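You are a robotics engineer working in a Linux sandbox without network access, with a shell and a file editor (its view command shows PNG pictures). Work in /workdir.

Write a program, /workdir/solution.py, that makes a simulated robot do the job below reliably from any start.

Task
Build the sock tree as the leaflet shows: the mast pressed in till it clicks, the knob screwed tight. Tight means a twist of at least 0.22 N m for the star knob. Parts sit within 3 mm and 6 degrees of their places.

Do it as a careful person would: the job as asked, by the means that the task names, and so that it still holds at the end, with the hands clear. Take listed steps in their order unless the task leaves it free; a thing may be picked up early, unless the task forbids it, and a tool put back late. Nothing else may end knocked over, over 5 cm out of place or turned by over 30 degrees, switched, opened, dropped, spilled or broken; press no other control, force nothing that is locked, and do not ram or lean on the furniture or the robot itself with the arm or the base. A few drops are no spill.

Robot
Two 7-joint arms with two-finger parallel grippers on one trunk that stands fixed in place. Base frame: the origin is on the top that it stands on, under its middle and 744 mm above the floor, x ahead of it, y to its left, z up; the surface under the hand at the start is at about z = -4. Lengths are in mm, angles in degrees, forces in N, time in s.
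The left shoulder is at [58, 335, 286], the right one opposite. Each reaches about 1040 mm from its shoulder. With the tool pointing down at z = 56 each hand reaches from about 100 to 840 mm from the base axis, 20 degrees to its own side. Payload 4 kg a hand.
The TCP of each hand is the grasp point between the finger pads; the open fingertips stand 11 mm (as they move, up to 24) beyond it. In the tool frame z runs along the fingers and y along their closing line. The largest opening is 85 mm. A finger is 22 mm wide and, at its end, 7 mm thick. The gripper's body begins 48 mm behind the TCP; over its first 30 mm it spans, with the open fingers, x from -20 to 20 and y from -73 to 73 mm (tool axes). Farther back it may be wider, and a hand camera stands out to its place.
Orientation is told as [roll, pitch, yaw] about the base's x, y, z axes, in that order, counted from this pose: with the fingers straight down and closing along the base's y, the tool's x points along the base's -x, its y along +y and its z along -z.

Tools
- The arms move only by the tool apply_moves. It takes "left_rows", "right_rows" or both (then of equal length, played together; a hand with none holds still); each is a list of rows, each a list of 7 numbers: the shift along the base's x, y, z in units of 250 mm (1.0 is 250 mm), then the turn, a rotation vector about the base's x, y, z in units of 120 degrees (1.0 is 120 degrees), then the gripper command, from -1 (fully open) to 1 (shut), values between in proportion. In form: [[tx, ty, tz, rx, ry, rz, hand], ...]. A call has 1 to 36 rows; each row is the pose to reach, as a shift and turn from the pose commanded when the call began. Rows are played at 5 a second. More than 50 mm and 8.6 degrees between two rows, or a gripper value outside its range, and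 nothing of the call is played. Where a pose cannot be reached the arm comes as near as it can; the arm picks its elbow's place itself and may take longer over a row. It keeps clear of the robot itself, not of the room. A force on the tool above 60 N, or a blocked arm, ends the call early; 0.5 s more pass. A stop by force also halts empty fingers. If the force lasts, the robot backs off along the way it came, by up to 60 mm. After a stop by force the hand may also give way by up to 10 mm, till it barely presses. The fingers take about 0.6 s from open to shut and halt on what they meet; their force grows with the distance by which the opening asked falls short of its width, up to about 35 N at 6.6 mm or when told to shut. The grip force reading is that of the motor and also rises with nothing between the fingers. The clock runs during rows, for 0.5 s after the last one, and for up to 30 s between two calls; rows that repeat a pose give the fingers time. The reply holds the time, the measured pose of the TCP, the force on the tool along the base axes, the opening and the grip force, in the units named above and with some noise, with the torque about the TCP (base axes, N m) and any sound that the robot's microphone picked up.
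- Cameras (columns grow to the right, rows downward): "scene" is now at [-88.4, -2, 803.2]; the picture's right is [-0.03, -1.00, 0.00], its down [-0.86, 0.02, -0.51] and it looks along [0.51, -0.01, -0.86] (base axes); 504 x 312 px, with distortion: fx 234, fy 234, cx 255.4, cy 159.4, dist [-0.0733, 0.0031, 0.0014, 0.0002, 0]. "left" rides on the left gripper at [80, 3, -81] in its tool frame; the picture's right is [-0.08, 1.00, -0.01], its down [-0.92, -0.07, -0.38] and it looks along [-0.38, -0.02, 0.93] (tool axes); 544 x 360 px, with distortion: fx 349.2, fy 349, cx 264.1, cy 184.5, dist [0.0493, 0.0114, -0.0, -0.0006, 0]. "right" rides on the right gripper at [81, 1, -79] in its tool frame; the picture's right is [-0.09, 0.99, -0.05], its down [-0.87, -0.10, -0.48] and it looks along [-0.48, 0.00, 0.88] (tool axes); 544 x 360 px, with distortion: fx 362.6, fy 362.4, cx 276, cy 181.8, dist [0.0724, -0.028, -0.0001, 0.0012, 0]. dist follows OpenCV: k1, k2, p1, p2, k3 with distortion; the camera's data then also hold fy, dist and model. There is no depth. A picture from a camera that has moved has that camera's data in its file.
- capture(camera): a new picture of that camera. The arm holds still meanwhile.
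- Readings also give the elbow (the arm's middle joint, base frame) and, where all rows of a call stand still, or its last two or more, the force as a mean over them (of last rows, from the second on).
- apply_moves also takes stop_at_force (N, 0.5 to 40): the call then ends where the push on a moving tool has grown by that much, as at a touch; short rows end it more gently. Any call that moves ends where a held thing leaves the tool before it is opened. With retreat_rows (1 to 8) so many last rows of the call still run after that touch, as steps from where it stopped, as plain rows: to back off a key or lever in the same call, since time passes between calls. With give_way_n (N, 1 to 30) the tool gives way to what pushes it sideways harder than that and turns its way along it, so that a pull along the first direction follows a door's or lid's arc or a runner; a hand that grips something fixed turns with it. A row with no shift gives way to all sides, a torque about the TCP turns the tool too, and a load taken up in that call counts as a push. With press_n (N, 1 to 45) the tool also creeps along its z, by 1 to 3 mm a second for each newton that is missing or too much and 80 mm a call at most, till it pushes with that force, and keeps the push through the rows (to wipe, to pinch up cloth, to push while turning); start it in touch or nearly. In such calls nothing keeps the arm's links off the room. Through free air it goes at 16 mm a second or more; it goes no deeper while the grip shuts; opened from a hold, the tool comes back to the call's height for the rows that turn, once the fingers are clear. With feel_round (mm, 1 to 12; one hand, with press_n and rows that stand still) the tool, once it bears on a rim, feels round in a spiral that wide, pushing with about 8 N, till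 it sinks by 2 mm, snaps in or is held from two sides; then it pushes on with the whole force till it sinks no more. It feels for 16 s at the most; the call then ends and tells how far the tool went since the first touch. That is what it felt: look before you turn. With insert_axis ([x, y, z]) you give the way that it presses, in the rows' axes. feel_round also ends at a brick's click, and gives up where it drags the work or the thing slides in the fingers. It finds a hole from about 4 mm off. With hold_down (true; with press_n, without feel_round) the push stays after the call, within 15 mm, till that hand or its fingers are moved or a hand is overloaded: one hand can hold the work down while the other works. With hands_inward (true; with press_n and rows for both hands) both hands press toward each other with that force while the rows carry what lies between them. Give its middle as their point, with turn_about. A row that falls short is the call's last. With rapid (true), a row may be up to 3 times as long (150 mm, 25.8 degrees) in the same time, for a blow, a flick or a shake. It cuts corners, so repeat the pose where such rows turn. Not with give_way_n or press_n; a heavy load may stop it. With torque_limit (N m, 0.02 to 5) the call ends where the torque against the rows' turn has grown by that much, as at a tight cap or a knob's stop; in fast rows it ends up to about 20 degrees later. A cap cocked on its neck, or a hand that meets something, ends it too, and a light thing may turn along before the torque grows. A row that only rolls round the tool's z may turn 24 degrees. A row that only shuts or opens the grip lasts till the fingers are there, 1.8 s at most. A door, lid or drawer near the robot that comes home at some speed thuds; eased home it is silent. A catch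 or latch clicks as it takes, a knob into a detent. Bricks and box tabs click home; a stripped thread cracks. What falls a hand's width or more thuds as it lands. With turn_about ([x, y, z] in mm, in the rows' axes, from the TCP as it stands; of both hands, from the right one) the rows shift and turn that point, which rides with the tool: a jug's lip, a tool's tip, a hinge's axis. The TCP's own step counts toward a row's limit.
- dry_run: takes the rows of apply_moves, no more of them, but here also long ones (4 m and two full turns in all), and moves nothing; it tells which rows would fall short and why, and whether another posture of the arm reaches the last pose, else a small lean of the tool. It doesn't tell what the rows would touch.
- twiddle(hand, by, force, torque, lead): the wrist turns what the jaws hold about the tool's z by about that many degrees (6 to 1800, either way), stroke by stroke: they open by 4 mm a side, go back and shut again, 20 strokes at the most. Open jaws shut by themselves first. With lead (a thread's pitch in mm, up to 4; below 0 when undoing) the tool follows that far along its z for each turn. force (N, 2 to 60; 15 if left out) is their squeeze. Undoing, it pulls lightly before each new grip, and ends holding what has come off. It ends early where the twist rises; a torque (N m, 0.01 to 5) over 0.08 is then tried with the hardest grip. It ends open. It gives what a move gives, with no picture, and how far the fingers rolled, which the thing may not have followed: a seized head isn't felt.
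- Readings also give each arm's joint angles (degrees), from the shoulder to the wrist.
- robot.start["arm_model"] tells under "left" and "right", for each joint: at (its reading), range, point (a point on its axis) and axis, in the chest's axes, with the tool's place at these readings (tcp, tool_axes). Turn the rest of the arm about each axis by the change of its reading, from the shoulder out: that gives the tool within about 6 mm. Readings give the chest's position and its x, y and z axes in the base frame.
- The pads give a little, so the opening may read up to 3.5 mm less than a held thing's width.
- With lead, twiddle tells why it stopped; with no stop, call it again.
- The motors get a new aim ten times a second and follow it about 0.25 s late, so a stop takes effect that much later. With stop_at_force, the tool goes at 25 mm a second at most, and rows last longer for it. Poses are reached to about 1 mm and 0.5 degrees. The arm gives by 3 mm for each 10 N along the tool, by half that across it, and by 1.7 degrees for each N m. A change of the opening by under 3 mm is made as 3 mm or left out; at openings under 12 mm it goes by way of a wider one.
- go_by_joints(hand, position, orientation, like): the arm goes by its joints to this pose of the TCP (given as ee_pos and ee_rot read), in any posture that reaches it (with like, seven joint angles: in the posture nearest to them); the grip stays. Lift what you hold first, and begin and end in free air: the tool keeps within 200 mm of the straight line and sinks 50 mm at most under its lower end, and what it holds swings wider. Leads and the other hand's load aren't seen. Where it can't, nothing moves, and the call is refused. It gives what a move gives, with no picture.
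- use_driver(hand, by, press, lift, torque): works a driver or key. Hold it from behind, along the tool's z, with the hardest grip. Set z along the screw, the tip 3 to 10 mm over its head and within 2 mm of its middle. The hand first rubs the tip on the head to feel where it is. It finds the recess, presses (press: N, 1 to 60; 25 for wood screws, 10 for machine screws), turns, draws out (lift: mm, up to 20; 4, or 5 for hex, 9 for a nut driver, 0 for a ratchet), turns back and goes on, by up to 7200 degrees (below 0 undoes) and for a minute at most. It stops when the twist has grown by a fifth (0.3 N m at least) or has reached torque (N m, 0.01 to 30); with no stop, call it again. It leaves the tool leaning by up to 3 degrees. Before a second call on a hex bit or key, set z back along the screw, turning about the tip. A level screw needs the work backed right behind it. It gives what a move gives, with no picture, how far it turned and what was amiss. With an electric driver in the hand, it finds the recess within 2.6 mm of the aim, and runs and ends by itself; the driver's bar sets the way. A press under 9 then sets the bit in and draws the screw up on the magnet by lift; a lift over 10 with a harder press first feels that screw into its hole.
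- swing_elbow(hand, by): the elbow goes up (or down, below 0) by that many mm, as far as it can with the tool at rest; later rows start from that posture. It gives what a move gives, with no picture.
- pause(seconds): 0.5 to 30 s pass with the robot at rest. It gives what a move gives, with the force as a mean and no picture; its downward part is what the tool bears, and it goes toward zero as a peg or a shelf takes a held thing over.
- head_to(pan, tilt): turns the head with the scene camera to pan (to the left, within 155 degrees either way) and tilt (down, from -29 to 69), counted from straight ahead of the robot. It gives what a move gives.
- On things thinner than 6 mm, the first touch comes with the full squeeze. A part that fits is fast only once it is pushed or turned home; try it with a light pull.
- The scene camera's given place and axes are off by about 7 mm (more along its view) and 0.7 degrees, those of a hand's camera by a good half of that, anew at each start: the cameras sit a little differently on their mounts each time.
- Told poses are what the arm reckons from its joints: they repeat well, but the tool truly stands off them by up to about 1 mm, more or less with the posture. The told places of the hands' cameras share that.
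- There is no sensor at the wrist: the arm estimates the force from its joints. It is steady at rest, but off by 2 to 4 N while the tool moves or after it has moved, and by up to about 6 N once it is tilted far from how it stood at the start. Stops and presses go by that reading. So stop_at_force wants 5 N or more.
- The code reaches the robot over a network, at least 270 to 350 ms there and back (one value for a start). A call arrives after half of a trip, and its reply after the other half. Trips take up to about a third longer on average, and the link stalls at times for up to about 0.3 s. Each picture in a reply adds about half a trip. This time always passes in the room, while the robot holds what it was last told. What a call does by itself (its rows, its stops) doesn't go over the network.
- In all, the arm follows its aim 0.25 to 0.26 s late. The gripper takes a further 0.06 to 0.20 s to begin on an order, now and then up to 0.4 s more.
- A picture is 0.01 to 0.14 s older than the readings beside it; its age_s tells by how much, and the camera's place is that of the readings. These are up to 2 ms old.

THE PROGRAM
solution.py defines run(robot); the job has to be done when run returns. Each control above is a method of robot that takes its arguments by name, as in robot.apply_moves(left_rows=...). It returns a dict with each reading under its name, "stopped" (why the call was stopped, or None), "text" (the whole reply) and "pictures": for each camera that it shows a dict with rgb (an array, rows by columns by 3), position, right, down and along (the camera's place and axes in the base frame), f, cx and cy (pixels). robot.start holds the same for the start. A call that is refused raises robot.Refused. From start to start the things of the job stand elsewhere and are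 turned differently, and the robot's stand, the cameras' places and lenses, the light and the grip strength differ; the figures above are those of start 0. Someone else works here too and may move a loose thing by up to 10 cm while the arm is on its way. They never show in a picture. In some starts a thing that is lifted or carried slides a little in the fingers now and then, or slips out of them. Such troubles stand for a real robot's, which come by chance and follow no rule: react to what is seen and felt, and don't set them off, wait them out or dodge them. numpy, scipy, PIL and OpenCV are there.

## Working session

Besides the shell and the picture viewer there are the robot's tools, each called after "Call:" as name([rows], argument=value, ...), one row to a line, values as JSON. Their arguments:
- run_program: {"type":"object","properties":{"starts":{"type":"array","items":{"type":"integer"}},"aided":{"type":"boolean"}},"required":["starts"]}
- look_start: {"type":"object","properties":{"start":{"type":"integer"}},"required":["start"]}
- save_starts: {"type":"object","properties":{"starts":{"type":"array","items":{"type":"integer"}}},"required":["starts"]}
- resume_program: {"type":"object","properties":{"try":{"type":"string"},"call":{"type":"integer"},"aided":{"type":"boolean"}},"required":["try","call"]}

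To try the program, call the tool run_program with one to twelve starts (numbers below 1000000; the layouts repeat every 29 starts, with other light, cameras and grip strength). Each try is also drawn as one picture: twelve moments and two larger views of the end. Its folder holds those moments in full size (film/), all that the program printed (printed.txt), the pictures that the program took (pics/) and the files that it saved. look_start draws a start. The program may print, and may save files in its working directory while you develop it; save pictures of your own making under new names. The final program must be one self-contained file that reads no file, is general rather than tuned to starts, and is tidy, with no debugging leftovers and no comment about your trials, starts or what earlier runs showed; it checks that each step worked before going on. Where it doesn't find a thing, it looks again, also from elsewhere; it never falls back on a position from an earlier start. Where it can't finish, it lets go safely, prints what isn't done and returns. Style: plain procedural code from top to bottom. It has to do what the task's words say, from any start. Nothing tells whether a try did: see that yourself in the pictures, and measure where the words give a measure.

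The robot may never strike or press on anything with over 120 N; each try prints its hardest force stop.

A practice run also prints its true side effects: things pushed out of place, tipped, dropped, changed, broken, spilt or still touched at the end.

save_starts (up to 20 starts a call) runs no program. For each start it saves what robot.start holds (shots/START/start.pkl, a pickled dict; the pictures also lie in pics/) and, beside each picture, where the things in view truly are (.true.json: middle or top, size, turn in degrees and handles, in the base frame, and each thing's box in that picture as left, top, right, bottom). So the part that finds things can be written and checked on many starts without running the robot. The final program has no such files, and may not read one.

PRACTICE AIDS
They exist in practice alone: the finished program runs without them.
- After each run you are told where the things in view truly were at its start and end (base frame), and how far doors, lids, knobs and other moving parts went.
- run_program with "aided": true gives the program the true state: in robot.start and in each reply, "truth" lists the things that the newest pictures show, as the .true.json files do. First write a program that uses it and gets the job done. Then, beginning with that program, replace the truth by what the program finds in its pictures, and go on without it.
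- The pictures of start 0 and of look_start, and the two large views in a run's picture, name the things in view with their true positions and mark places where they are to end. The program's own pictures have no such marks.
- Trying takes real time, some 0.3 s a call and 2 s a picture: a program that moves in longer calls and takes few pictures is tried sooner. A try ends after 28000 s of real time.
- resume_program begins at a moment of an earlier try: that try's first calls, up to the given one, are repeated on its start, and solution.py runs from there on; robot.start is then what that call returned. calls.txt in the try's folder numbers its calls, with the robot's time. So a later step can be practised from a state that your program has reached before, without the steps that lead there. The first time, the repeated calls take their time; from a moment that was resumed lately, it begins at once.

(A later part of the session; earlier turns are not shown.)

```bash
cd /workdir && cat src/e_find.py src/f_look.py
```

```text
# ---------------------------------------------------------------- finding things in pictures

LEAST_RATING = {"mast": 0.4, "hub": 0.4, "arm": 0.28, "disc": 0.38, "knob": 0.3}


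def edge_map(views, height, cell):
    """The pictures' edges laid onto a level plane: its grid, and each edge's strength and doubled direction."""
    seen = np.concatenate([at_height(view, square(0.5, x=0.5, y=0.5) * view["rgb"].shape[1::-1], height) for view in views])
    low, high = np.maximum(seen.min(0)[:2], (-150, -800)), np.minimum(seen.max(0)[:2], (1100, 800))
    x, y = np.meshgrid(*(np.arange(a, max(b, a + 100), cell) for a, b in zip(low, high)))
    grid = np.stack([x, y, np.full_like(x, height)], -1)
    total, count = np.zeros(x.shape, complex), np.zeros(x.shape)
    for view in views:
        pixels = project(view, grid)
        flat = np.log(sample(cv2.GaussianBlur(view["image"], (0, 0), 0.7), pixels) + 0.15)
        flat = 2 * flat - 1.4 * flat.mean(-1, keepdims=True)
        slope = cv2.Sobel(flat, -1, 1, 0) / 8 + 1j * cv2.Sobel(flat, -1, 0, 1) / 8
        doubled = (slope ** 2).sum(-1)
        total += in_picture(view, pixels) * doubled / (np.abs(doubled) + 0.04 ** 2)
        count += in_picture(view, pixels)
    field = total / np.maximum(count, 1)
    return grid, np.dstack([field.real, field.imag]).astype(np.float32)


def outline_places(views, height, outline, yaws, cell, most):
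    """The level poses at which an outline best lies on the pictures' edges."""
    grid, field = edge_map(views, height, cell)
    field = cv2.GaussianBlur(field, (0, 0), 0.8)
    corners = (outline[:, 0] + 1j * outline[:, 1]) / cell
    sides = [(a, b - a, int(abs(b - a)) + 1) for a, b in zip(corners, np.roll(corners, -1))]
    points = np.concatenate([a + side * (np.arange(count) + 0.5) / count for a, side, count in sides])
    normals = np.concatenate([np.full(count, 1j * side / abs(side)) for _, side, count in sides])
    half = int(np.abs(points).max()) + 2
    field = np.pad(field, ((half, half), (half, half), (0, 0)))
    scores = []
    for spin in np.exp(1j * np.radians(yaws)):
        spots, doubled = np.round(points * spin) + half * (1 + 1j), (normals * spin) ** 2
        pattern = np.zeros((2 * half + 1, 2 * half + 1, 2), np.float32)
        np.add.at(pattern, (spots.imag.astype(int), spots.real.astype(int)), np.c_[doubled.real, doubled.imag])
        scores.append(cv2.matchTemplate(field, pattern, cv2.TM_CCORR) / len(points))
    best, yaw = np.max(scores, 0), np.array(yaws)[np.argmax(scores, 0)]
    peaks = (best == cv2.dilate(best, np.ones((11, 11)))) & (best > 0.12)
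    return [pose(grid[peaks][k], Z * yaw[peaks][k]) for k in np.argsort(-best[peaks])[:most]]


def blobs(view, colour, height, least, most):
    """The middle pixels of the patches of a colour whose area, at that height, is within these bounds."""
    mask = (likeness(cv2.GaussianBlur(view["image"], (0, 0), 0.7), colour) > 0.35).astype(np.uint8)
    _, _, stats, middles = cv2.connectedComponentsWithStats(mask)
    depth = dot(at_height(view, middles[1:], height) - view["eye"][:3, 3], view["eye"][:3, 2])
    area = stats[1:, cv2.CC_STAT_AREA] * (depth / view["f"]) ** 2
    return middles[1:][(area > least) & (area < most) & (depth < 650)]


def guesses(name, view):
    """Lists of poses in which the part may lie, one list for each spot that looks like it."""
    scale, level = SITE["scale"], SITE["level"]
    over, sideways = pose(turn=X * 180), pose(turn=X * 90)

    def lying(spot, turns):
        return [pose(spot, Z * yaw) @ tipped @ pose(-middle(name)) for tipped, yaws in turns for yaw in yaws]

    if name == "hub":
        spots = at_height(view, blobs(view, "teal", level + 15, 700, 7000), level + 12)
        return [lying(spot, [(pose(), range(0, 90, 18)), (sideways, range(0, 180, 20))]) for spot in spots]
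    if name == "knob":
        spots = at_height(view, blobs(view, "red", level + 12, 300, 1800), level + 11)
        return [lying(spot, [(pose(), (0, 20, 40)), (over, (0, 20, 40)), (sideways, range(0, 360, 30))]) for spot in spots]
    if name == "disc":
        spots = outline_places([view], level + 4, ring(26.4 * scale), [0], 2.0, 4)
        return [lying(spot[:3, 3] + 4 * Z, [(pose(), [0]), (over, [0])]) for spot in spots]
    if name == "mast":
        spots = outline_places([view], level + 18, oblong(84, 11) * scale, range(0, 180, 3), 2.5, 4)
        return [[spot @ pose(turn=Y * turn) @ pose(-Z * (84 * scale + off)) for turn in (90, -90) for off in (-10, 0, 10, 20)]
                for spot in spots]
    found = []
    for pegs in itertools.permutations(blobs(view, "teal", level + 15, 6, 260)[:24], 2):
        poses = []
        for roll, heights in ((90, (3, 3)), (-90, (3, 3)), (0, (39, 39)), (0, (26, 18)), (0, (14, 18))):
            inner, outer = (at_height(view, peg, level + height) for peg, height in zip(pegs, heights))
            if abs(norm(outer - inner) / (scale * (PEGS[1] - PEGS[0])) - 1) < 0.15:
                along = unit(outer - inner)
                poses.append(frame((inner + outer) / 2, across(Z, along), along) @ pose(turn=X * roll)
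                             @ pose(-scale * np.array([np.mean(PEGS), 0, 18.5])))
        found += [poses] if poses else []
    return found


def plausible(name, at):
    """From 0 to 1, whether a part could lie like this: near the board, not sunk into it and not high over it."""
    u, v, height = carry(inv(SITE["board"]) @ at, shape(name)["points"]).T
    ground = np.select([np.abs(v) > 175, (np.abs(u) > 335) | (np.abs(v) > 142)], [-45, -BOARD_THICK])
    sunk = np.max(ground - height)
    amiss = max(sunk - 3, height.min() - 25, 0)
    return (abs(u.mean()) < 620 and abs(v.mean()) < 380) / (1 + (amiss / 11) ** 2)


def same_spot(name, a, b):
    """Whether two poses can only be two readings of one part."""
    pegs = np.outer(PEGS, X) + 18 * Z
    if kind(name) == "arm" and norm((carry(a, pegs)[:, None] - carry(b, pegs))[..., :2]).min(1).max() < 15:
        return True
    boxes = shape(name)["boxes"]
    return gaps((a @ boxes[:1])[None], b @ boxes[:1])[0] < -5


def showing(name, at, views, share=0.5):
    """The views that show most of a part, the nearest first."""
    points = carry(at, shape(name)["points"][::7])
    return sorted((view for view in views if in_sight(view, points).mean() > share),
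                  key=lambda view: norm(view["eye"][:3, 3] - points.mean(0)))


def rated_fit(name, at, views):
    """Fits a loose part. Its rating drops where the pose is unlikely or a piece of it is out of sight."""
    form = shape(name)
    at, score = fit(form, at, views, (4, 3, 2, 2))
    seen = np.any([in_sight(view, carry(at, form["points"])) for view in views], 0)
    least = min(seen[form["piece"] == piece].mean() for piece in set(form["piece"]))
    return score * plausible(name, at) * (0.7 + 0.3 * least), at


def best_of(items):
    return max(items, key=lambda item: item[0], default=(0, None))


def polish(name, at, views):
    """Fits a part anew from tilts all round its pose, as it may lie propped on an edge."""
    best = rated_fit(name, at, views)
    for _ in range(2):
        at = best[1]
        pivot = frame(centre(name, at), Z, at[:3, 2] + X / 99 if name == "mast" else at[:3, 0] + X / 99)
        pitch = 6 if kind(name) in ("arm", "mast") else 13
        tilts = [pivot @ pose(turn=(a, b, 0)) @ inv(pivot) for a in (-13, 0, 13) for b in (-pitch, 0, pitch)]
        best = best_of([best] + [rated_fit(name, tilt @ at, views) for tilt in tilts])
    return best


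def detect(name, views):
    """Where such a part lies in the views: (rating, pose), the best first."""
    form, found = shape(name), []
    for view in views:
        for poses in guesses(name, view):
            poses = [at for at in poses if plausible(name, at) > 0.15 and in_sight(view, centre(name, at)[None])[0]]
            tried = sorted((fit(form, at, [view], (6, 4, 2), (5, 5, 3, 3, 3, 8)) for at in poses), key=lambda t: -t[1])
            for at, first in tried[:3]:
                used = showing(name, at, views)[:4]
                if first > max(0.25, tried[0][1] - 0.1) and used:
                    ray = unit(centre(name, at) - view["eye"][:3, 3])
                    at = max((shifted(at, ray * by) for by in (0, -5, 5, -10, 10, -16, 16)),
                             key=lambda at: support([match_edges(form, at, v, 2) for v in used]))
                    found.append(rated_fit(name, at, used))
    distinct = []
    for score, at in sorted(found, key=lambda item: -item[0]):
        if score > 0.2 and showing(name, at, views) and not any(same_spot(name, at, kept) for _, kept in distinct):
            distinct.append(polish(name, at, showing(name, at, views)[:4]))
    return sorted(distinct, key=lambda item: -item[0])


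def rough_board(view):
    """The board's pose in a picture of the head's camera: a grey oblong with wood all round, or None."""
    rim, outward = (shape("board")[key][shape("board")["piece"] == 0] for key in ("points", "faces"))
    rated = []
    for at in outline_places([view], 0, oblong(355, 153), range(0, 180, 2), 10.0, 12):
        inside, outside = (np.log(sample(view["image"], project(view, carry(at, rim + outward * by))) + 0.05) for by in (-26, 22))
        warmer = (outside - inside) @ (1, 0, -1)
        rated.append((np.mean(warmer > 0.12), at))
    score, at = max(rated, key=lambda item: item[0], default=(0, None))
    return at if score > 0.55 else None


def balance_colours(views):
    """Sets each camera's gains so that the board comes out as (1, 1, 1)."""
    points = carry(SITE["board"], list(itertools.product(range(-320, 321, 10), range(-120, 121, 10), [0])))
    for camera in {view["camera"] for view in views}:
        greys = [sample(v["rgb"], project(v, points[in_sight(v, points)])) for v in views if v["camera"] == camera]
        SITE["gain"][camera] = 1 / np.median(np.concatenate(greys), 0)
    for view in views:
        develop(view)


def fit_board(views):
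    """Fits the board with its rack and notes it as a fixed thing."""
    spread = (15, 15, 0.02, 0.01, 0.01, 3, 3, 3)
    starts = [SITE["board"] @ pose((0, 0, SITE["level"] - SITE["board"][2, 3]), Z * turn) for turn in (0, 180)]
    at, _ = max((fit(shape("board"), at, views, (20, 12, 6, 3, 2), spread, pivot=at) for at in starts), key=lambda t: t[1])
    SITE["board"] = frame(at[:3, 3], Z, at[:3, 0])
    SITE["fixed"]["board"] = at @ shape("board")["boxes"]


def fit_leaflet(views):
    """Finds the leaflet, which leans back beside the board, and notes it as a fixed thing. Gives its rating."""
    form = shape("leaflet")

    def rated(at, score):
        """A fit counts as far as it has paper inside its rim and wood outside, and more behind the foot."""
        inside, outside = (carry(at, form["points"] + by * form["faces"]) for by in (-10, 10))
        borne = [in_sight(view, outside) * likeness(sample(view["image"], project(view, inside)), "white")
                 * likeness(sample(view["image"], project(view, outside)), "wood") for view in views]
        sides = carry(inv(SITE["board"]), [at[:3, 3], PLACE["foot"][:3, 3]])[:, 1]
        return score * np.max(borne, 0).mean() * (1 if sides.prod() > 0 else 0.6), at

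    SITE["screens"], tried = np.zeros((0, 4, 4)), []
    for turn, u, v in itertools.product((0, 180), range(-160, 161, 40), (195, 225, 260)):
        stand = SITE["board"] @ pose(turn=Z * turn) @ pose((u, v, -BOARD_THICK))
        tried.append(rated(*fit(form, stand @ pose(turn=X * 62), views, (20, 12, 5), (40, 40, 0.1, 0.1, 0.02, 8), stand)))
    tried.sort(key=lambda item: -item[0])
    score, at = best_of(rated(*fit(form, at, views, (10, 6, 3, 2), (9, 9, 1, 0.3, 0.3, 3))) for _, at in tried[:6])
    SITE["screens"] = np.array([at @ box((-214, 214), (-2, 302), (-8, 2))])
    SITE["fixed"]["leaflet"] = [SITE["screens"][0], at @ box((-235, 235), (110, 325), (-20, 14)),
                                frame(at[:3, 3], Z, at[:3, 0]) @ box((-235, 235), (125, 215), (0, 240))]
    return score


def rough_foot(views):
    """The foot's pose, with a first idea of the kit's scale, or None."""
    tried = []
    for scale in (0.92, 0.97, 1.02, 1.07):
        form = make_shape(KIT["foot"], scale, 3.0)
        for spot in outline_places(views, SITE["level"] + 10, ring(74.4 * scale), [0], 3.0, 2):
            for yaw in (0, 22, 45, 67):
                at = spot @ pose(-10 * Z, Z * yaw)
                tried.append((*fit(form, at, views, (8, 5, 3), (8, 8, 8, 0.01, 0.01, 15)), scale))
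    at, score, SITE["scale"] = max(tried, key=lambda t: t[1], default=(None, 0, 1.0))
    return at, score


# ---------------------------------------------------------------- looking

PARTS = ("mast", "hub", *ARMS, "disc", "knob")
SIGHTS = [-Z] + [unit(heading(side) * slope - Z) for slope in (0.27, 0.53, 0.84) for side in range(0, 360, 45)]


def view_from(hand, tool):
    """The view that a hand would have, without its picture."""
    return dict(LENS[hand], camera=hand, tool=tool, eye=tool @ MOUNT[hand], own=tool @ finger_boxes(opening_of(hand)))


def blocked(view, boxes):
    """The view, with more boxes counted among what hides things from it."""
    return dict(view, own=np.concatenate([view["own"], boxes]))


def aimed(hand, target, distance, sight, yaw):
    """The tool pose at which the hand's camera has the target a little above its picture's middle."""
    return frame(target - distance * sight, sight, heading(yaw)) @ pose(turn=X * -4) @ inv(MOUNT[hand])


def look(hands, points, distance, sights=SIGHTS):
    """Takes a picture of these points with whichever hand sees them best; None where neither can."""
    target, room = (points.min(0) + points.max(0)) / 2, room_boxes()
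    tree = tree_boxes() if gaps(pose(target)[None, None], tree_boxes())[0] > 10 else tree_boxes()[:0]
    options = []
    for hand in hands:
        here, load = tool_pose(hand), load_boxes(hand)
        tools = np.array([aimed(hand, target, distance, sight, yaw) for sight in sights for yaw in range(0, 360, 30)])
        costs = strain(hand, tools) + angle((tools @ MOUNT[hand])[:, :3, 2], -Z) / 40
        costs += [norm(turn_between(here, tool)) / 200 + norm(tool[:3, 3] - here[:3, 3]) / 1000 for tool in tools]
        for k in np.nonzero((costs < 100) & (gaps(tools[:, None] @ load, room) > 12))[0]:
            hidden = 1 - in_sight(blocked(view_from(hand, tools[k]), tree), points).mean()
            options += [(costs[k] + 12 * hidden, hand, tools[k])] if hidden < 0.7 else []
    for _, hand, tool in sorted(options, key=lambda option: option[0])[:10]:
        if OTHER[hand] not in HELD:
            park(OTHER[hand])
        if travel(hand, tool):
            return snap(hand)
    return None


def look_twice(hands, points, distance, length=None):
    """Two pictures by one hand from well apart, measured across the length of a long part."""
    first = look(hands, points, distance)
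    if first is None:
        return []
    sight = unit(points.mean(0) - first["eye"][:3, 3])
    length = np.zeros(3) if length is None else length
    others = [other for other in SIGHTS if angle(across(other, length), across(sight, length)) > 23]
    second = look([first["camera"]], points, distance, others) or look(hands, points, distance, others)
    return [first, second] if second else [first]


def tree_boxes():
    return np.concatenate([np.zeros((0, 4, 4)), *(PLACE[name] @ shape(name)["boxes"] for name in BUILT)])


def loose(sort):
    """The parts of one kind that are neither in the tree nor in a hand."""
    held = [hold["name"] for hold in HELD.values()]
    return [name for name in PARTS if kind(name) == sort and name not in (*BUILT, *held)]


def update_places(sort, views):
    """Notes where the views show loose parts of one kind, and forgets those that are gone from their places."""
    found = [at for rating, at in detect(sort, views) if rating > LEAST_RATING[sort]]
    taken = [at for name, at in PLACE.items() if name in BUILT and kind(name) == sort]
    found = [at for at in found if not any(same_spot(sort, at, other) for other in taken)][:len(loose(sort))]
    for name in loose(sort):
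        if name in PLACE:
            same = [k for k, at in enumerate(found) if same_spot(sort, at, PLACE[name])]
            if same:
                at = found.pop(same[0])
                PLACE[name] = at if len(showing(sort, at, views)) > 1 else PLACE[name]
            elif showing(sort, PLACE[name], views, 0.9) or (found and sort != "arm"):
                del PLACE[name]
    PLACE.update(zip([name for name in loose(sort) if name not in PLACE], found))


def patch(spot, half):
    return np.array([spot + (x, y, 0) for x in (-half, 0, half) for y in (-half, 0, half)])


def search(sort, near=None):
    """Looks over the table, first round a given spot, till no loose part of this kind is missing."""
    spots = list(carry(SITE["board"], list(itertools.product(range(-480, 481, 160), (-190, -65, 65, 190), [0]))))
    near = carry(SITE["board"], X * (240 if sort == "arm" else -240)) if near is None else near
    spots = [np.r_[near[:2], SITE["level"]]] + sorted(spots, key=lambda spot: norm(spot - near))
    for spot in spots:
        if all(name in PLACE for name in loose(sort)):
            return
        view = look(HANDS, patch(spot, 70), 360)
        if view:
            update_places(sort, [view])


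def find_board():
    """Finds the board with the head's camera, turning the head where it must."""
    for pan, tilt in ((0, 57), (0, 45), (25, 52), (-25, 52), (0, 68)):
        call("head_to", pan=pan, tilt=tilt)
        board = rough_board(snap("scene"))
        if board is not None:
            return board
    raise Trouble("the board is not to be seen")


def views_round_foot(hand):
    """Close views of the foot with the hand turned four different ways."""
    target, views = carry(PLACE["foot"], 22 * Z), []
    away = np.degrees(np.arctan2(*(target - shoulder(hand))[1::-1]))
    park(OTHER[hand])
    for yaw, lean, side in ((70, 30, 70), (180, 30, 0), (290, 30, -70), (240, 5, 180)):
        for distance, share in ((240, 1), (270, 0.5), (330, 0)):
            tool = tool_from([0, 0, 0, *heading(away + side - 90)[:2] * lean * share, away + yaw])
            if travel(hand, shifted(tool, target - carry(tool @ MOUNT[hand] @ pose(turn=X * 4), distance * Z))):
                views.append(snap(hand))
                break
    return views


def survey():
    """Finds the board, the leaflet, the foot and the loose parts, and measures how the cameras sit."""
    fixed = SITE["fixed"]
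    fixed["robot"] = [box((-52, 52), (-52, 52), (0, 25)), box((-60, 47), (-30, 30), (0, 135)), box((-120, 5), (-45, 45), (0, 900)),
                      *(box((5, 115), (275 * side, 385 * side), (0, 200)) for side in (1, -1))]
    fixed["table"] = [box((-2000, 2000), (-2000, 2000), (-200, 282))]
    for hand in HANDS:
        park(hand)
    SITE["board"] = find_board()
    fixed["beyond"] = [SITE["board"] @ box((660 * end, 2000 * end), (-1000, 1000), (0, 400)) for end in (1, -1)]
    wide = []
    for hand in HANDS:
        end = SIDE[hand] * (1 if SITE["board"][1, 0] > 0 else -1)
        for u, v in ((100, -90), (100, 90), (330, 90), (330, -90)):
            points = patch(carry(SITE["board"], (u * end, v, 0)), 60)
            wide += filter(None, [look([hand], points, 440) or look(HANDS, points, 440)])
    need({view["camera"] for view in wide} == set(HANDS), "the hands' cameras cannot be brought over the board")
    balance_colours(wide)
    foot, score = rough_foot(wide)
    need(score > 0.2, "the foot is not to be seen")
    PLACE["foot"], SITE["level"] = foot, foot[2, 3]
    fit_board(wide)
    fit_leaflet(wide)
    fixed["table"] = [box((-2000, 2000), (-2000, 2000), (-200, SITE["level"] + 55))]
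    close = [view for hand in reversed(HANDS) for view in views_round_foot(hand)]
    foot, score = calibrate(close + wide, foot)
    need(score > 0.3, "the foot cannot be made out well")
    PLACE["foot"], SITE["level"] = foot, foot[2, 3]
    fixed["table"] = [box((-2000, 2000), (-2000, 2000), (-200, SITE["level"] - BOARD_THICK))]
    BUILT.append("foot")
    balance_colours(close + wide)
    fit_board(wide)
    fit_leaflet(wide)
    for sort in LEAST_RATING:
        update_places(sort, wide)
    for sort in LEAST_RATING:
        search(sort)
```

```bash
cd /workdir && cat src/g_hand.py src/h_build.py; cat tmp/e3.py
```

```text
# ---------------------------------------------------------------- gripping

# Where a part can be held: the spot between the pads, the closing lines, the width there,
# how far the fingertips may go past the spot, and how much worse that hold is than the best.
HOLDS = {
    "mast": [(Z * z, ring(1, 4), 19.8, (12, 7), (z - 68) / 50) for z in (68, 85, 110)],
    "hub": [(Z * 15, ring(1, 4), 57.5, (9, 5), 0)],
    "arm": [(np.array([x, 0, 5.8]), [Y, -Y, Z, -Z], 11.6, (12, 4), 0) for x in (24, 43, 58, 103)],
    "disc": [(Z * 13, ring(1, 12), 23.0, (5, 2), 0), (Z * 3.5, ring(1, 12), 52.8, (2,), 2)],
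    "knob": [(Z * 13, ring(1, 12)[1::2], 29.8, (9, 5), 0)],
}
GRIPS = {}


def grips(name):
    """All grips on a part. Each has the tool's pose in the part's frame, and tells whether it serves to fit the part."""
    sort, scale = kind(name), SITE["scale"]
    if sort not in GRIPS:
        GRIPS[sort] = []
        for spot, closings, width, depths, cost in HOLDS[sort]:
            for closing, lean, depth in itertools.product(closings, range(-180, 180, 15), depths):
                closing = np.r_[closing, 0][:3]
                way = carry(pose(turn=-lean * closing), Y if closing[2] else -Z)
                tool = frame(spot * scale - way * (fingertip(width * scale) - depth * scale), way, np.cross(closing, way))
                fits = {"mast": 25 < lean < 65, "hub": abs(lean) < 35, "disc": abs(lean) < 35, "knob": lean == 0,
                        "arm": closing[1] > 0 and abs(lean) < 20 and 30 < spot[0] < 70}[sort]
                if sort in ("mast", "arm") and abs(way[2 if sort == "mast" else 0]) > 0.75:
                    continue
                if gaps((tool @ hand_boxes(width * scale + 8))[None], shape(name)["boxes"])[0] > 0.8:
                    GRIPS[sort].append(dict(tool=tool, width=width * scale, spot=spot * scale, fits=fits,
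                                            cost=cost + 0.4 * (depth < depths[0])))
    return GRIPS[sort]


def roominess(tools, load, others):
    """A cost for each tool pose: 0 with room all round, 100 where the load would touch something."""
    gap = gaps(tools[:, None] @ load, others, 10.0)
    return np.clip(1 - gap / 6, 0, 1) + 100.0 * (gap < 1)


def pick_options(name):
    """The ways to take a loose part where it lies: (cost, hand, grip, opening), the best first."""
    options, room = [], room_boxes([name])
    for grip in grips(name):
        tool = PLACE[name] @ grip["tool"]
        lean = angle(tool[:3, 2], -Z)
        if lean > 63:
            continue
        way_in = np.array([tool @ pose(-Z * back) for back in (0, 15, 30, 55)])
        tight, opening = min((roominess(way_in, hand_boxes(grip["width"] + spare), room).max() + cost, grip["width"] + spare)
                             for spare, cost in ((22, 0), (14, 0.3), (8, 0.8)))
        tight = max(tight, roominess(way_in[:1], hand_boxes(grip["width"]), room)[0])
        options += [(grip["cost"] + tight + (lean / 45) ** 2 + strain(hand, way_in).max(), hand, grip, opening) for hand in HANDS]
    return sorted((option for option in options if option[0] < 100), key=lambda option: option[0])


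def setting_costs(hand, name, seat, width, targets):
    """For each target pose of a part held in this seat, how awkward it is to set it there and let go."""
    tools = np.array(targets) @ inv(seat)
    above = np.array([shifted(tool, 60 * Z) for tool in tools])
    costs = np.maximum(strain(hand, tools), strain(hand, above)) + (angle(tools[:, :3, 2], -Z) / 45) ** 2
    return costs + roominess(tools, hand_boxes(min(width + 12, WIDE)), room_boxes([name]))


def locate(name):
    """Gets a loose part's pose from two close pictures, and looks for it where it is gone."""
    sort, spot = kind(name), None
    for _ in range(5):
        if name not in PLACE:
            search(sort, spot)
        need(name in PLACE, f"the {sort} is not to be found")
        before, spot = PLACE[name], centre(name, PLACE[name])
        length = {"mast": before[:3, 2], "arm": before[:3, 0]}.get(sort)
        views = look_twice(HANDS, carry(before, shape(name)["points"][::15]), 265 if sort == "mast" else 215, length)
        update_places(sort, views)
        if name in PLACE and PLACE[name] is not before and len(showing(name, PLACE[name], views, 0.75)) == 2:
            return views
        if name in PLACE and PLACE[name] is before:
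            del PLACE[name]
    raise Trouble(f"the {sort} cannot be made out well")


def unmoved(name, view):
    """Whether a picture from just over a part shows it where it is thought to be."""
    at, score = fit(shape(name), PLACE[name], [view], (6, 4, 2), (0.5, 0.5, 0.1, 0.1, 0.1, 0.5))
    return score > 0.3 and norm(centre(name, at) - centre(name, PLACE[name])) < 3


def holding(hand):
    """Whether the hand still has its part; one that is gone is forgotten."""
    if hand in HELD and abs(opening_of(hand) + 1 - HELD[hand]["width"]) > 5:
        PLACE.pop(HELD.pop(hand)["name"], None)
    return hand in HELD


def back_off(hand, by=55):
    slide(hand, tool_pose(hand) @ pose(-Z * by), 12)


def grasp(hand, name, grip, tool):
    """Goes in from just behind a grip and shuts the fingers; tells whether they hold the part."""
    opening = JAWS[hand]
    if slide(hand, tool, 5, stop_at_force=9) or norm(tool_pose(hand)[:3, 3] - tool[:3, 3]) < 2:
        set_jaws(hand, 0)
        if abs(opening_of(hand) + 1 - grip["width"]) < 4:
            HELD[hand] = dict(name=name, seat=inv(grip["tool"]), width=grip["width"], spot=grip["spot"], fits=grip["fits"])
            return True
        set_jaws(hand, opening)
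    back_off(hand)
    return False


def pick(name, options):
    """Takes a loose part by the first of these options that an arm can get to; gives that hand."""
    for _, hand, grip, opening in options[:12]:
        tool = PLACE[name] @ grip["tool"]
        park(OTHER[hand])
        if abs(JAWS[hand] - opening) > 1:
            set_jaws(hand, opening)
        if travel(hand, tool @ pose(-55 * Z), tool):
            break
    else:
        raise Trouble(f"no hand gets at the {kind(name)}")
    need(unmoved(name, snap(hand)), f"the {kind(name)} has been moved")
    need(grasp(hand, name, grip, tool), f"the {kind(name)} did not come between the fingers")
    slide(hand, shifted(tool, 45 * Z), 9)
    need(holding(hand), f"the {kind(name)} slipped out")
    return hand


def see_held(hand, views):
    """Finds how the part sits in the fingers now, and gives the fit's support."""
    hold = HELD[hand]
    form, pivot = shape(hold["name"]), pose(carry(hold["seat"], hold["spot"]))
    here = tool_pose(hand)
    views = [dict(view, eye=here @ inv(view["tool"]) @ view["eye"], own=here @ inv(view["tool"]) @ view["own"]) for view in views]

    def tried(slip, spread):
        at, score = fit(form, here @ pivot @ slip @ inv(pivot) @ hold["seat"], views, (10, 6, 4, 3, 2), spread, pivot=here @ pivot)
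        return score, inv(here) @ at

    firm = tried(pose(), (0.15, 0.1, 0.1, 0.1, 0.4, 0.2))
    slips = [pose((x, 0, z), Y * turn) for x in (-7, 0, 7) for z in (-4, 0, 5) for turn in (-8, 0, 8)]
    slid = best_of(tried(slip, (3, 0.15, 2, 0.15, 4, 0.3)) for slip in slips)
    score, hold["seat"] = slid if slid[0] > firm[0] + 0.05 else firm
    return score


# ---------------------------------------------------------------- building the tree

SOCKET_FLOOR = 15.0


def seats(name):
    """The poses that a part may take in the tree, and how far above them it begins to go on."""
    scale, sort = SITE["scale"], kind(name)
    clamp = SHOULDER + HUB_HIGH + BAR_HIGH
    on, spot, step, entry = {
        "mast": ("foot", Z * SOCKET_FLOOR, 90, SOCKET_TOP - SOCKET_FLOOR),
        "hub": ("mast", Z * SHOULDER, 90, STUD_TIP - SHOULDER),
        "arm": ("hub", X * HOLE_OUT + Z * HUB_HIGH, 90, LEG_LONG),
        "disc": ("mast", Z * clamp, 30, STUD_TIP - clamp),
        "knob": ("mast", Z * (clamp + DISC_HIGH), 30, STUD_TIP - clamp - DISC_HIGH)}[sort]
    poses = [PLACE[on] @ pose(turn=Z * yaw) @ pose(spot * scale) for yaw in range(0, 360, step)]
    taken = [PLACE[other] for other in BUILT if kind(other) == sort and other != name]
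    return [at for at in poses if all(norm(at[:3, 3] - other[:3, 3]) > 10 for other in taken)], entry * scale


def solids_of(name, at):
    return [planes @ inv(at) for planes in shape(name)["solids"]]


def tree_shape(near):
    """The tree's edges round a spot, as one shape in the base frame."""
    pieces = []
    for number, name in enumerate(BUILT):
        form, at = shape(name), PLACE[name]
        piece = {key: form[key] @ at[:3, :3].T for key in ("tangents", "faces", "other faces", "outward")}
        piece.update(points=carry(at, form["points"]), piece=form["piece"] + 10 * number, colour=form["colour"])
        pieces.append({key: values[norm(piece["points"] - near) < 100] for key, values in piece.items()})
    whole = {key: np.concatenate([piece[key] for piece in pieces]) for key in pieces[0]}
    return dict(whole, solids=[planes for name in BUILT for planes in solids_of(name, PLACE[name])])


def see_tree(views, near, spread=(3, 3, 0.15, 0.01, 0.01, 1)):
    """Brings the tree's place in line with the views, and gives the fit's support."""
    change, score = fit(tree_shape(near), pose(), views, (10, 6, 4, 2, 2), spread, pivot=pose(near))
    if score > 0.25:
        PLACE.update({name: change @ PLACE[name] for name in BUILT})
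    return score


def with_load(view):
    """The view, with the part in its hand counted among what hides things from it."""
    hold = HELD[view["camera"]]
    return blocked(view, view["tool"] @ hold["seat"] @ shape(hold["name"])["boxes"])


def lookouts(hand, over, mouth):
    """Poses near the one over the tree, those first from which the loaded hand sees the most of it."""
    points = tree_shape(mouth)["points"]
    points = points[np.argsort(norm(points - mouth))[:300:3]]
    rated = []
    for side, pitch in itertools.product(range(0, 360, 45), (0, 12, 24)):
        tool = shifted(over, 20 * Z + 45 * heading(side)) @ pose(turn=Y * pitch)
        rated.append((in_sight(with_load(view_from(hand, tool)), points).mean() - pitch / 150 - strain(hand, tool) / 3, tool))
    return [tool for _, tool in sorted(rated, key=lambda item: -item[0])]


def align(hand):
    """Brings the held part just over its place in the tree, by pictures of both. Gives the tool's pose when it is home."""
    hold = HELD[hand]
    name = hold["name"]
    targets, entry = seats(name)
    costs = setting_costs(hand, name, hold["seat"], hold["width"], targets)
    costs += [norm(turn_between(tool_pose(hand) @ hold["seat"], target)) / 400 for target in targets]
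    for k in np.argsort(costs)[:np.sum(costs < 100)]:
        over, mouth = shifted(targets[k] @ inv(hold["seat"]), (entry + 8) * Z), carry(targets[k], entry / 2 * Z)
        if any(travel(hand, tool, over) for tool in lookouts(hand, over, mouth)[:3]):
            break
        need(holding(hand), f"the {kind(name)} slipped out")
    else:
        raise Trouble(f"the {kind(name)} cannot be brought over the tree")
    views = []
    for height in (entry + 8, entry + 4):
        need(holding(hand), f"the {kind(name)} slipped out")
        views.append(snap(hand))
        need(see_held(hand, views[-1:]) > 0.25, f"the {kind(name)} cannot be made out in the fingers")
        need(see_tree([with_load(view) for view in views], mouth) > 0.25, "the tree is not in its place")
        home = seats(name)[0][k] @ inv(hold["seat"])
        need(travel(hand, shifted(home, height * Z), home), f"the {kind(name)} cannot be brought over the tree")
    return home


def to_go(hand, home):
    return tool_pose(hand)[2, 3] - home[2, 3]


def let_go(hand):
    """Opens the fingers a little and draws them back. The part is taken to stay where it is."""
    hold = HELD.pop(hand)
    PLACE[hold["name"]] = tool_pose(hand) @ hold["seat"]
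    set_jaws(hand, hold["width"] + 12)
    back_off(hand)


def look_at_tree(name, hands=HANDS):
    """Takes two pictures of a part's place in the tree and finds the tree anew."""
    points = carry(PLACE[name], shape(name)["points"][::9])
    points = points[points[:, 2] > points[:, 2].max() - 90]
    views = look_twice(hands, points, 210)
    see_tree(views, points.mean(0), (5, 5, 1, 0.01, 0.01, 3))
    return views


def wake(robot):
    RIG.update(robot.start, robot=robot)
    SITE.update(gain={}, scale=1.0, level=3.0, fixed={}, screens=np.zeros((0, 4, 4)))
    for hand in HANDS:
        LENS[hand], JAWS[hand] = robot.start["pictures"][hand], WIDE
        eye = frame(*(LENS[hand][key] for key in ("position", "along", "right")))
        TOLD[hand] = MOUNT[hand] = inv(tool_pose(hand)) @ eye
def tr(n):
    return [(t['centre'],t['yaw'],t.get('tilt'),t['foot_top_z']) for t in _N['truth'] if n in t['name']]
def direct(name):
    locate(name); T=seats(name)[0]
    O=[(c+setting_costs(h,name,inv(g['tool']),g['width'],T).min(),h,g,o) for c,h,g,o in pick_options(name) if g['fits']]
    O=sorted([o for o in O if o[0]<100],key=lambda o:o[0]); log('options',len(O),[(float(round(o[0],1)),o[1]) for o in O[:3]])
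    return pick(name,O)
def put(name,release=True):
    checkpoint(name); h=direct(name); log('w',opening_of(h),HELD[h]['width'],RIG[h+'_grip_force']); s0=HELD[h]['seat']; f0=PLACE['foot']
    home=align(h); log('seat change',_f(HELD[h]['seat']@inv(s0)),'foot',PLACE['foot'][:3,3]-f0[:3,3]); checkpoint('aligned')
    slide(h,shifted(home,-3*Z),1.5,stop_at_force=7); log('left to go',tool_pose(h)[:3,3]-home[:3,3]); snap(h); log(tr(kind(name)))
    if release:
        let_go(h); V=look_at_tree(name,[h]); at,q=fit(shape(name),PLACE[name],[blocked(v,tree_boxes()) for v in V]); log('refit',q,_f(inv(PLACE[name])@at),centre(name,at),tr(kind(name))); PLACE[name]=at; BUILT.append(name)
    return h,home
def experiment(robot):
    wake(robot); survey(); checkpoint('surveyed')
    h,_=put('mast'); s=SITE['scale']
    T=[pose(carry(PLACE['mast'],Z*(SHOULDER*s+fingertip(12)+3)))@pose(turn=Z*(y+np.degrees(np.arctan2(*PLACE['foot'][1::-1,0]))))@DOWN for y in range(0,360,90)]
    t=min(T,key=lambda t:strain(h,t)+norm(turn_between(t,tool_pose(h)))/200); set_jaws(h,34); need(travel(h,shifted(t,75*Z),t),'x'); slide(h,t,5,stop_at_force=9); set_jaws(h,0); snap(h)
    for k in range(12):
        r=play(h,[row(h,-Z*.75),row(h,-Z*1.5),row(h,-Z*1.5),row(h,-Z*1.5)]); log('press',(tool_pose(h)[:3,3]-t[:3,3]),r[h+'_mean force'],r.get('heard'),r[h+'_opening'])
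        if r[h+'_mean force'][2]>46 or r['stopped']: break
    snap(h); log(tr('mast'),tr('foot')); play(h,[row(h,Z*r[h+'_mean force'][2]*.3)]); set_jaws(h,34); back_off(h,75)
    V=look_at_tree('mast',[h]); at,q=fit(shape('mast'),PLACE['mast'],V); log('mast',q,_f(inv(PLACE['foot'])@at),tr('mast')); PLACE['mast']=at
    put('hub')
    for n in ARMS:
        if PLACE[n][2,2]>.9:
            try: put(n)
            except Trouble as e:
                if HELD: raise
```

```bash
cd /workdir && cat dev_tail.py dv.py show.py build.py lg.sh py; ls runs | tail -30
```

```text
# ================= dev harness
import pickle as _pk, time as _tm, zlib as _zl, base64 as _b64, traceback as _tb
np.set_printoptions(suppress=True,precision=1,linewidth=200)
_LOG=open('log.txt','w'); _N={'call':0,'view':0,'depth':0}
def log(*a):
    print(f"[{_N['call']} t{RIG.get('t',0):.0f}]"+' '*_N['depth'],*a,file=_LOG,flush=True)
def _f(a):
    if isinstance(a,np.ndarray) and a.shape==(4,4): return f"<{a[:3,3].round(1)} z{(a[:3,2]*100).round().astype(int)} x{(a[:3,0]*100).round().astype(int)}>"
    if isinstance(a,np.ndarray): return str(a) if a.size<8 else f'arr{a.shape}'
    if isinstance(a,dict): return f"view{a.get('n')}" if 'rgb' in a else '{..}'
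    if isinstance(a,(list,tuple)): return '['+', '.join(map(_f,a))+']' if len(a)<7 else f'list{len(a)}'
    if isinstance(a,(float,np.floating)): return f'{a:.2f}'
    return str(a)
class _Robot:
    def __init__(s,r): s.r=r; s.start=r.start; s.Refused=r.Refused
    def __getattr__(s,n):
        def f(**k):
            _N['call']+=1
            try: r=getattr(s.r,n)(**k)
            except s.r.Refused as e: log('REFUSED',n,e); raise
            o={a:b for a,b in k.items() if 'rows' not in a}
            if n!='capture' and (o or r.get('stopped') or 'sound' in r.get('text','').lower()):
                hs=[h for h in HANDS if h+'_rows' in k or k.get('hand')==h]
                extra={a:b for a,b in r.items() if a not in s.start and a!='truth' and 'allow a turn' not in a and 'stopped in' not in a and 'so far' not in a}
                log('>',n,o,'STOP:',r.get('stopped'),extra or '',*[(r[h+'_ee_pos'],'F',r[h+'_wrist_force'],'M',r[h+'_moment'],'w',r[h+'_opening']) for h in hs])
                if n=='twiddle' or 'feel_round' in k: log('  ',[l for l in r['text'].split('\n') if not l.startswith(('left_','right_','chest','head','t:'))])
            if 'truth' in r: _N['truth']=r['truth']
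            return r
        return f
_snap=snap
def snap(camera):
    v=_snap(camera); _N['view']+=1; v['n']=_N['view']
    d={k:x for k,x in v.items() if k!='image'}; d['rgb']=cv2.imencode('.png',v['rgb'])[1]
    _pk.dump(dict(view=d,state=_state(),truth=_N.get('truth')),open(f"v{v['n']:03d}.pkl",'wb')); return v
def _state():
    return dict(LENS={h:dict(l,rgb=np.zeros(l['rgb'].shape[:2]+(0,))) for h,l in LENS.items()},TOLD=TOLD,MOUNT=MOUNT,JAWS=JAWS,HELD=HELD,SITE=SITE,PLACE=PLACE,BUILT=BUILT,
                RIG={k:v for k,v in RIG.items() if k not in('robot','pictures','truth','text')},_N={k:v for k,v in _N.items() if k in('call','view')})
def checkpoint(tag):
    _pk.dump(_state(),open(f"state_{_N['call']}.pkl",'wb')); log('CHECKPOINT',tag,_N['call'])
def _wrap(name,mark=False):
    if name not in globals(): return
    fn=globals()[name]
    def g(*a,**k):
        if mark: checkpoint(name)
        pos=_LOG.tell(); head=name+'('+', '.join([_f(x) for x in a]+[f'{n}={_f(x)}' for n,x in k.items()])+')'
        if name not in _QUIET: log(head); _N['depth']+=1
        t0=_tm.process_time()
        try: r=fn(*a,**k)
        except Trouble as e:
            if not getattr(e,'seen',0): e.seen=1; log('TROUBLE',e); checkpoint('trouble')
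            raise
        finally:
            if name not in _QUIET: _N['depth']-=1
        dt=_tm.process_time()-t0
        if name=='travel':
            if not r: log('TRAVEL FAILED',head,joints_of(a[0]),RIG['stopped']); checkpoint('travel')
        elif name in _QUIET: log(head,'->',_f(r),f'{dt:.0f}s' if dt>3 else '')
        elif r is not None: log('->',_f(r))
        return r
    globals()[name]=g
_QUIET='travel detect rough_foot fit_leaflet calibrate look see_held see_tree unmoved'.split()
for _n in _QUIET+'search update_places locate grasp align lower let_go'.split(): _wrap(_n)
for _n in 'survey fetch hand_over put_down insert press_mast screw_knob check_tree'.split(): _wrap(_n,True)
_run=globals().get('run')
def run(robot):
    robot=_Robot(robot); t0=_tm.time()
    if _RESUME:
        st=_pk.loads(_zl.decompress(_b64.b64decode(_RESUME)))
        for k,v in st.items(): (globals()[k].extend if k=='BUILT' else globals()[k].update)(v)
        RIG['robot']=robot
        globals()['wake']=lambda r:None; globals()['survey']=lambda:None
    try: globals().get('experiment',_run)(robot)
    except Exception: log(_tb.format_exc()); checkpoint('crash'); print(_tb.format_exc()[-700:])
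    checkpoint('end'); print(f"calls {_N['call']} views {_N['view']} cpu {_tm.process_time():.0f} t {RIG['t']}")
import pickle,cv2,numpy as np
def load(s): return pickle.load(open(f'/workdir/data/{s}.pkl','rb'))
def grid(ims,cols,out='tmp/a.png',sc=1):
    ims=[cv2.resize(i,None,fx=sc,fy=sc,interpolation=cv2.INTER_AREA) if sc!=1 else i for i in ims]
    while len(ims)%cols: ims.append(ims[0]*0)
    cv2.imwrite('/workdir/'+out,np.vstack([np.hstack(ims[i:i+cols]) for i in range(0,len(ims),cols)]))
def bgr(c): return c['rgb'][:,:,::-1].copy()
STARTS=[0,1,2,4,7,8,11,13,14,16,17,19,20,22,24]
import glob,time
def source(parts='abcd'):
    s=''.join(open(f).read() for f in sorted(glob.glob('/workdir/src/*.py')) if f.split('/')[-1][0] in parts)
    return s
exec(compile(source('abcdefgh'),'solution','exec'))
def mkview(c):
    h=c['hand']; v=dict(c,camera=h,own=np.zeros((0,4,4)),eye=frame(c['position'],c['along'],c['right']))
    if h!='scene':
        v['tool']=v['eye']@inv(TOLD[h]); v['own']=v['tool']@finger_boxes(c['opening'])
    return develop(v)
def tru(D,n): return [t for t in D['start']['truth'] if n in t['name']]
def setup(s):
    D=load(s); RIG.update(D['start']); SITE.clear(); PLACE.clear(); SITE.update(gain={},scale=1.0,fixed={},screens=np.zeros((0,4,4)))
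    for h in HANDS:
        M=[inv(c['tool'])@frame(c['position'],c['along'],c['right']) for c in D['foot']+D['close'] if c['hand']==h]
        c=D['start']['pictures'][h]; TOLD[h]=MOUNT[h]=inv(tool_pose(h))@frame(c['position'],c['along'],c['right']); D['M'+h]=M
    return D
def draw(v,items,sc=1,crop=None,blockers=()):
    im=bgr(v); im=cv2.convertScaleAbs(im,alpha=min(2,130/np.median(im))); im=cv2.resize(im,None,fx=sc,fy=sc,interpolation=cv2.INTER_CUBIC); allp=[]
    for form,at in items:
        i,px,n,o=visible_edges(form,at,v,blockers); allp.append(px)
        for p,oo in zip(px,o):
            q=tuple(np.round(((p+.5)*sc-.5)*16).astype(int)); cv2.circle(im,q,12 if sc>1 else 4,(255,0,255) if oo else (0,200,0),-1,cv2.LINE_AA,4)
    if crop:
        p=np.concatenate(allp); c=(p.min(0)+p.max(0))/2*sc if len(p) else (0,0)
        im=cv2.getRectSubPix(im,crop,(float(int(c[0]))+.5,float(int(c[1]))+.5))
    return im
def calib(D):
    f=tru(D,'foot')[0]; F=pose([*f['centre'][:2],f['foot_top_z'][0]],Z*f['yaw']); SITE['scale']=f['size'][0]/150
    V=[mkview(c) for c in D['foot']+D['survey']]
    for h in HANDS:
        px=[]
        for v in V:
            if v['camera']==h:
                P=carry(F,np.c_[ring(100,60),np.zeros(60)]); px.append(sample(v['rgb'].astype(np.float32),project(v,P[in_sight(v,P)])))
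        SITE['gain'][h]=1/np.median(np.concatenate(px),0)
    V=[develop(v) for v in V]
    F2,q=calibrate(V,F); V=[develop(v) for v in V]
    return F,F2,q,V
np.set_printoptions(suppress=True,precision=1,linewidth=200)
def site(s):
    D=setup(s); F,F2,q,V=calib(D); b=tru(D,'board')[0]; SITE['level']=F2[2,3]; PLACE['foot']=F2
    SITE['board']=pose([*b['centre'][:2],0],Z*b['yaw']); balance_colours(V); fit_board(V[-8:])
    l=tru(D,'leaflet')[0]; L=pose([*l['centre'][:2],F2[2,3]-9],Z*l['yaw'])
    if L[:3,1]@(np.array(b['centre'])-l['centre'])>0: L=L@pose(turn=Z*180)
    L=L@pose((0,-96,0)); SITE['fixed']['leaflet']=np.array([L@pose(turn=X*62)@box((-214,214),(-2,302),(-8,2)),L@box((-180,180),(125,200),(0,230))])
    return D,V
def quick(s):
    st,V,n,C,S,M,P=pickle.load(open(f'/workdir/data/site{s}.pkl','rb'))
    RIG.update(st); SITE.clear(); SITE.update(S); SITE['screens']=SITE['fixed']['leaflet'][:1]; MOUNT.update(M); PLACE.clear(); PLACE.update(P)
    return dict(start=st),V[:n],V[n:],C
def restore(st):
    for k,v in st.items():
        if k=='_N': continue
        g=globals()[k]; g.clear(); (g.extend if k=='BUILT' else g.update)(v)
    GRIPS.clear()
def rundir(r):
    return glob.glob(f'/workdir/runs/*{r}')[-1] if not r.startswith('runs') else '/workdir/'+r
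def state(r,n): restore(pickle.load(open(f'{rundir(r)}/state_{n}.pkl','rb')))
def vload(r,n,keep=False):
    d=pickle.load(open(f'{rundir(r)}/v{n:03d}.pkl','rb'))
    if not keep: restore(d['state'])
    v=d['view']; v['rgb']=cv2.imdecode(v['rgb'],1); v['truth']=d['truth']; return develop(v)
def items(v):
    held=[h['name'] for h in HELD.values()]
    return [(shape(n),at) for n,at in PLACE.items() if n not in held]+[(shape(h['name']),(v['tool'] if k==v['camera'] else tool_pose(k))@h['seat']) for k,h in HELD.items()]
def why(hand,goal,onward=None,most=14):
    start, load, others = tool_pose(hand), load_boxes(hand), obstacles(hand)
    first, last = gaps(np.array([start @ load, goal @ load]), others)
    print('from',lean_and_yaw(start),'to',lean_and_yaw(goal),'gaps',first,last,'strain',strain(hand,goal),joints_of(hand))
    tail = [] if onward is None else line(goal, onward, 30)
    for k,st in enumerate(ways(hand,start,goal)):
        if k>=most: break
        path=through(st,32); fine=np.array(through(st,15))
        needed = np.minimum(first + 0.15 * norm(fine[:, :3, 3] - start[:3, 3]), last + 0.15 * norm(fine[:, :3, 3] - goal[:3, 3]))
        g=gaps(fine[:, None] @ load, others, 20.0)-np.minimum(needed - 1.5, 18)
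        j=joints_of(hand); msg='ok'; lg=99
        for i,p in enumerate(path+tail):
            f=follow(hand,[p],j)
            if not f: msg=f'stuck {i}/{len(path)}'; break
            j=f[0]; lg=min(lg,gaps(f[1][:,1:],others).min())
        print(k,f'z{st[1][2]:.0f} yaw{st[-1][5]-st[0][5]:.0f} gap {g.min():.0f}@{g.argmin()}/{len(g)} link {lg:.0f}',msg,j.round())
def P(at,z,x): return frame(at,z,x)
"""show.py run:view[+] ... ; + draws the state saved with the next view, - draws nothing"""
import sys
from dv import *
ims=[]; sc=1; cols=2
for a in sys.argv[1:]:
    if a[0]=='x': sc=int(a[1:]); continue
    if a[0]=='c': cols=int(a[1:]); continue
    if ':' in a: r,a=a.split(':')
    n=int(a.rstrip('+-')); v=vload(r,n)
    if a[-1]=='+': vload(r,n+1)
    im=draw(v,[] if a[-1]=='-' else items(v),sc); im=cv2.resize(im,(544*sc,360*sc)); cv2.putText(im,f"{r}:{a} {v['camera']}",(4,14),0,.5,(0,255,255),1); ims.append(im)
grid(ims,min(cols,len(ims)))
#!/usr/bin/env python3
"""build.py [final] [exp=file] [resume=runs/xxx/state_N.pkl]"""
import sys,glob,zlib,base64
a=dict(x.split('=') if '=' in x else (x,1) for x in sys.argv[1:])
s=''.join(open(f).read() for f in sorted(glob.glob('/workdir/src/*.py'))).rstrip()+'\n'
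if 'final' not in a:
    r=base64.b64encode(zlib.compress(open(a['resume'],'rb').read())).decode() if 'resume' in a else ''
    s+=f'\n_RESUME={r!r}\n'+open('/workdir/dev_tail.py').read()
    if 'exp' in a: s+=open(a['exp']).read()
compile(s,'solution.py','exec'); open('/workdir/solution.py','w').write(s); print(len(s.splitlines()),'lines')
#!/bin/bash
# lg.sh run from-pattern [width]
sed -n "/$2/,\$p" /workdir/runs/$1/log.txt | grep -v "CHECKP\|swing_elbow\| look(\|update_places\|^  File\|^    " | sed 's/; the commanded pose[^{(]*/ /; s/stopped in row/row/; s/the force on the tool changed by as much as was asked/touch/; s/np.float64//g' | cut -c1-${3:-230}
#!/bin/bash
cd /workdir; OMP_NUM_THREADS=1 OPENBLAS_NUM_THREADS=1 PYTHONPATH=/workdir:$PYTHONPATH exec python3 "$@"
008_start1
008_start7
009_start11
009_start13
009_start14
009_start16
009_start17
009_start19
009_start2
009_start20
009_start22
009_start24
009_start4
009_start8
010_start0
010_start13
010_start24
010_start7
011_start0
011_start13
011_start7
011_start8
012_start0
012_start13
012_start7
012_start8
013_start0
013_start1
013_start17
013_start20
```

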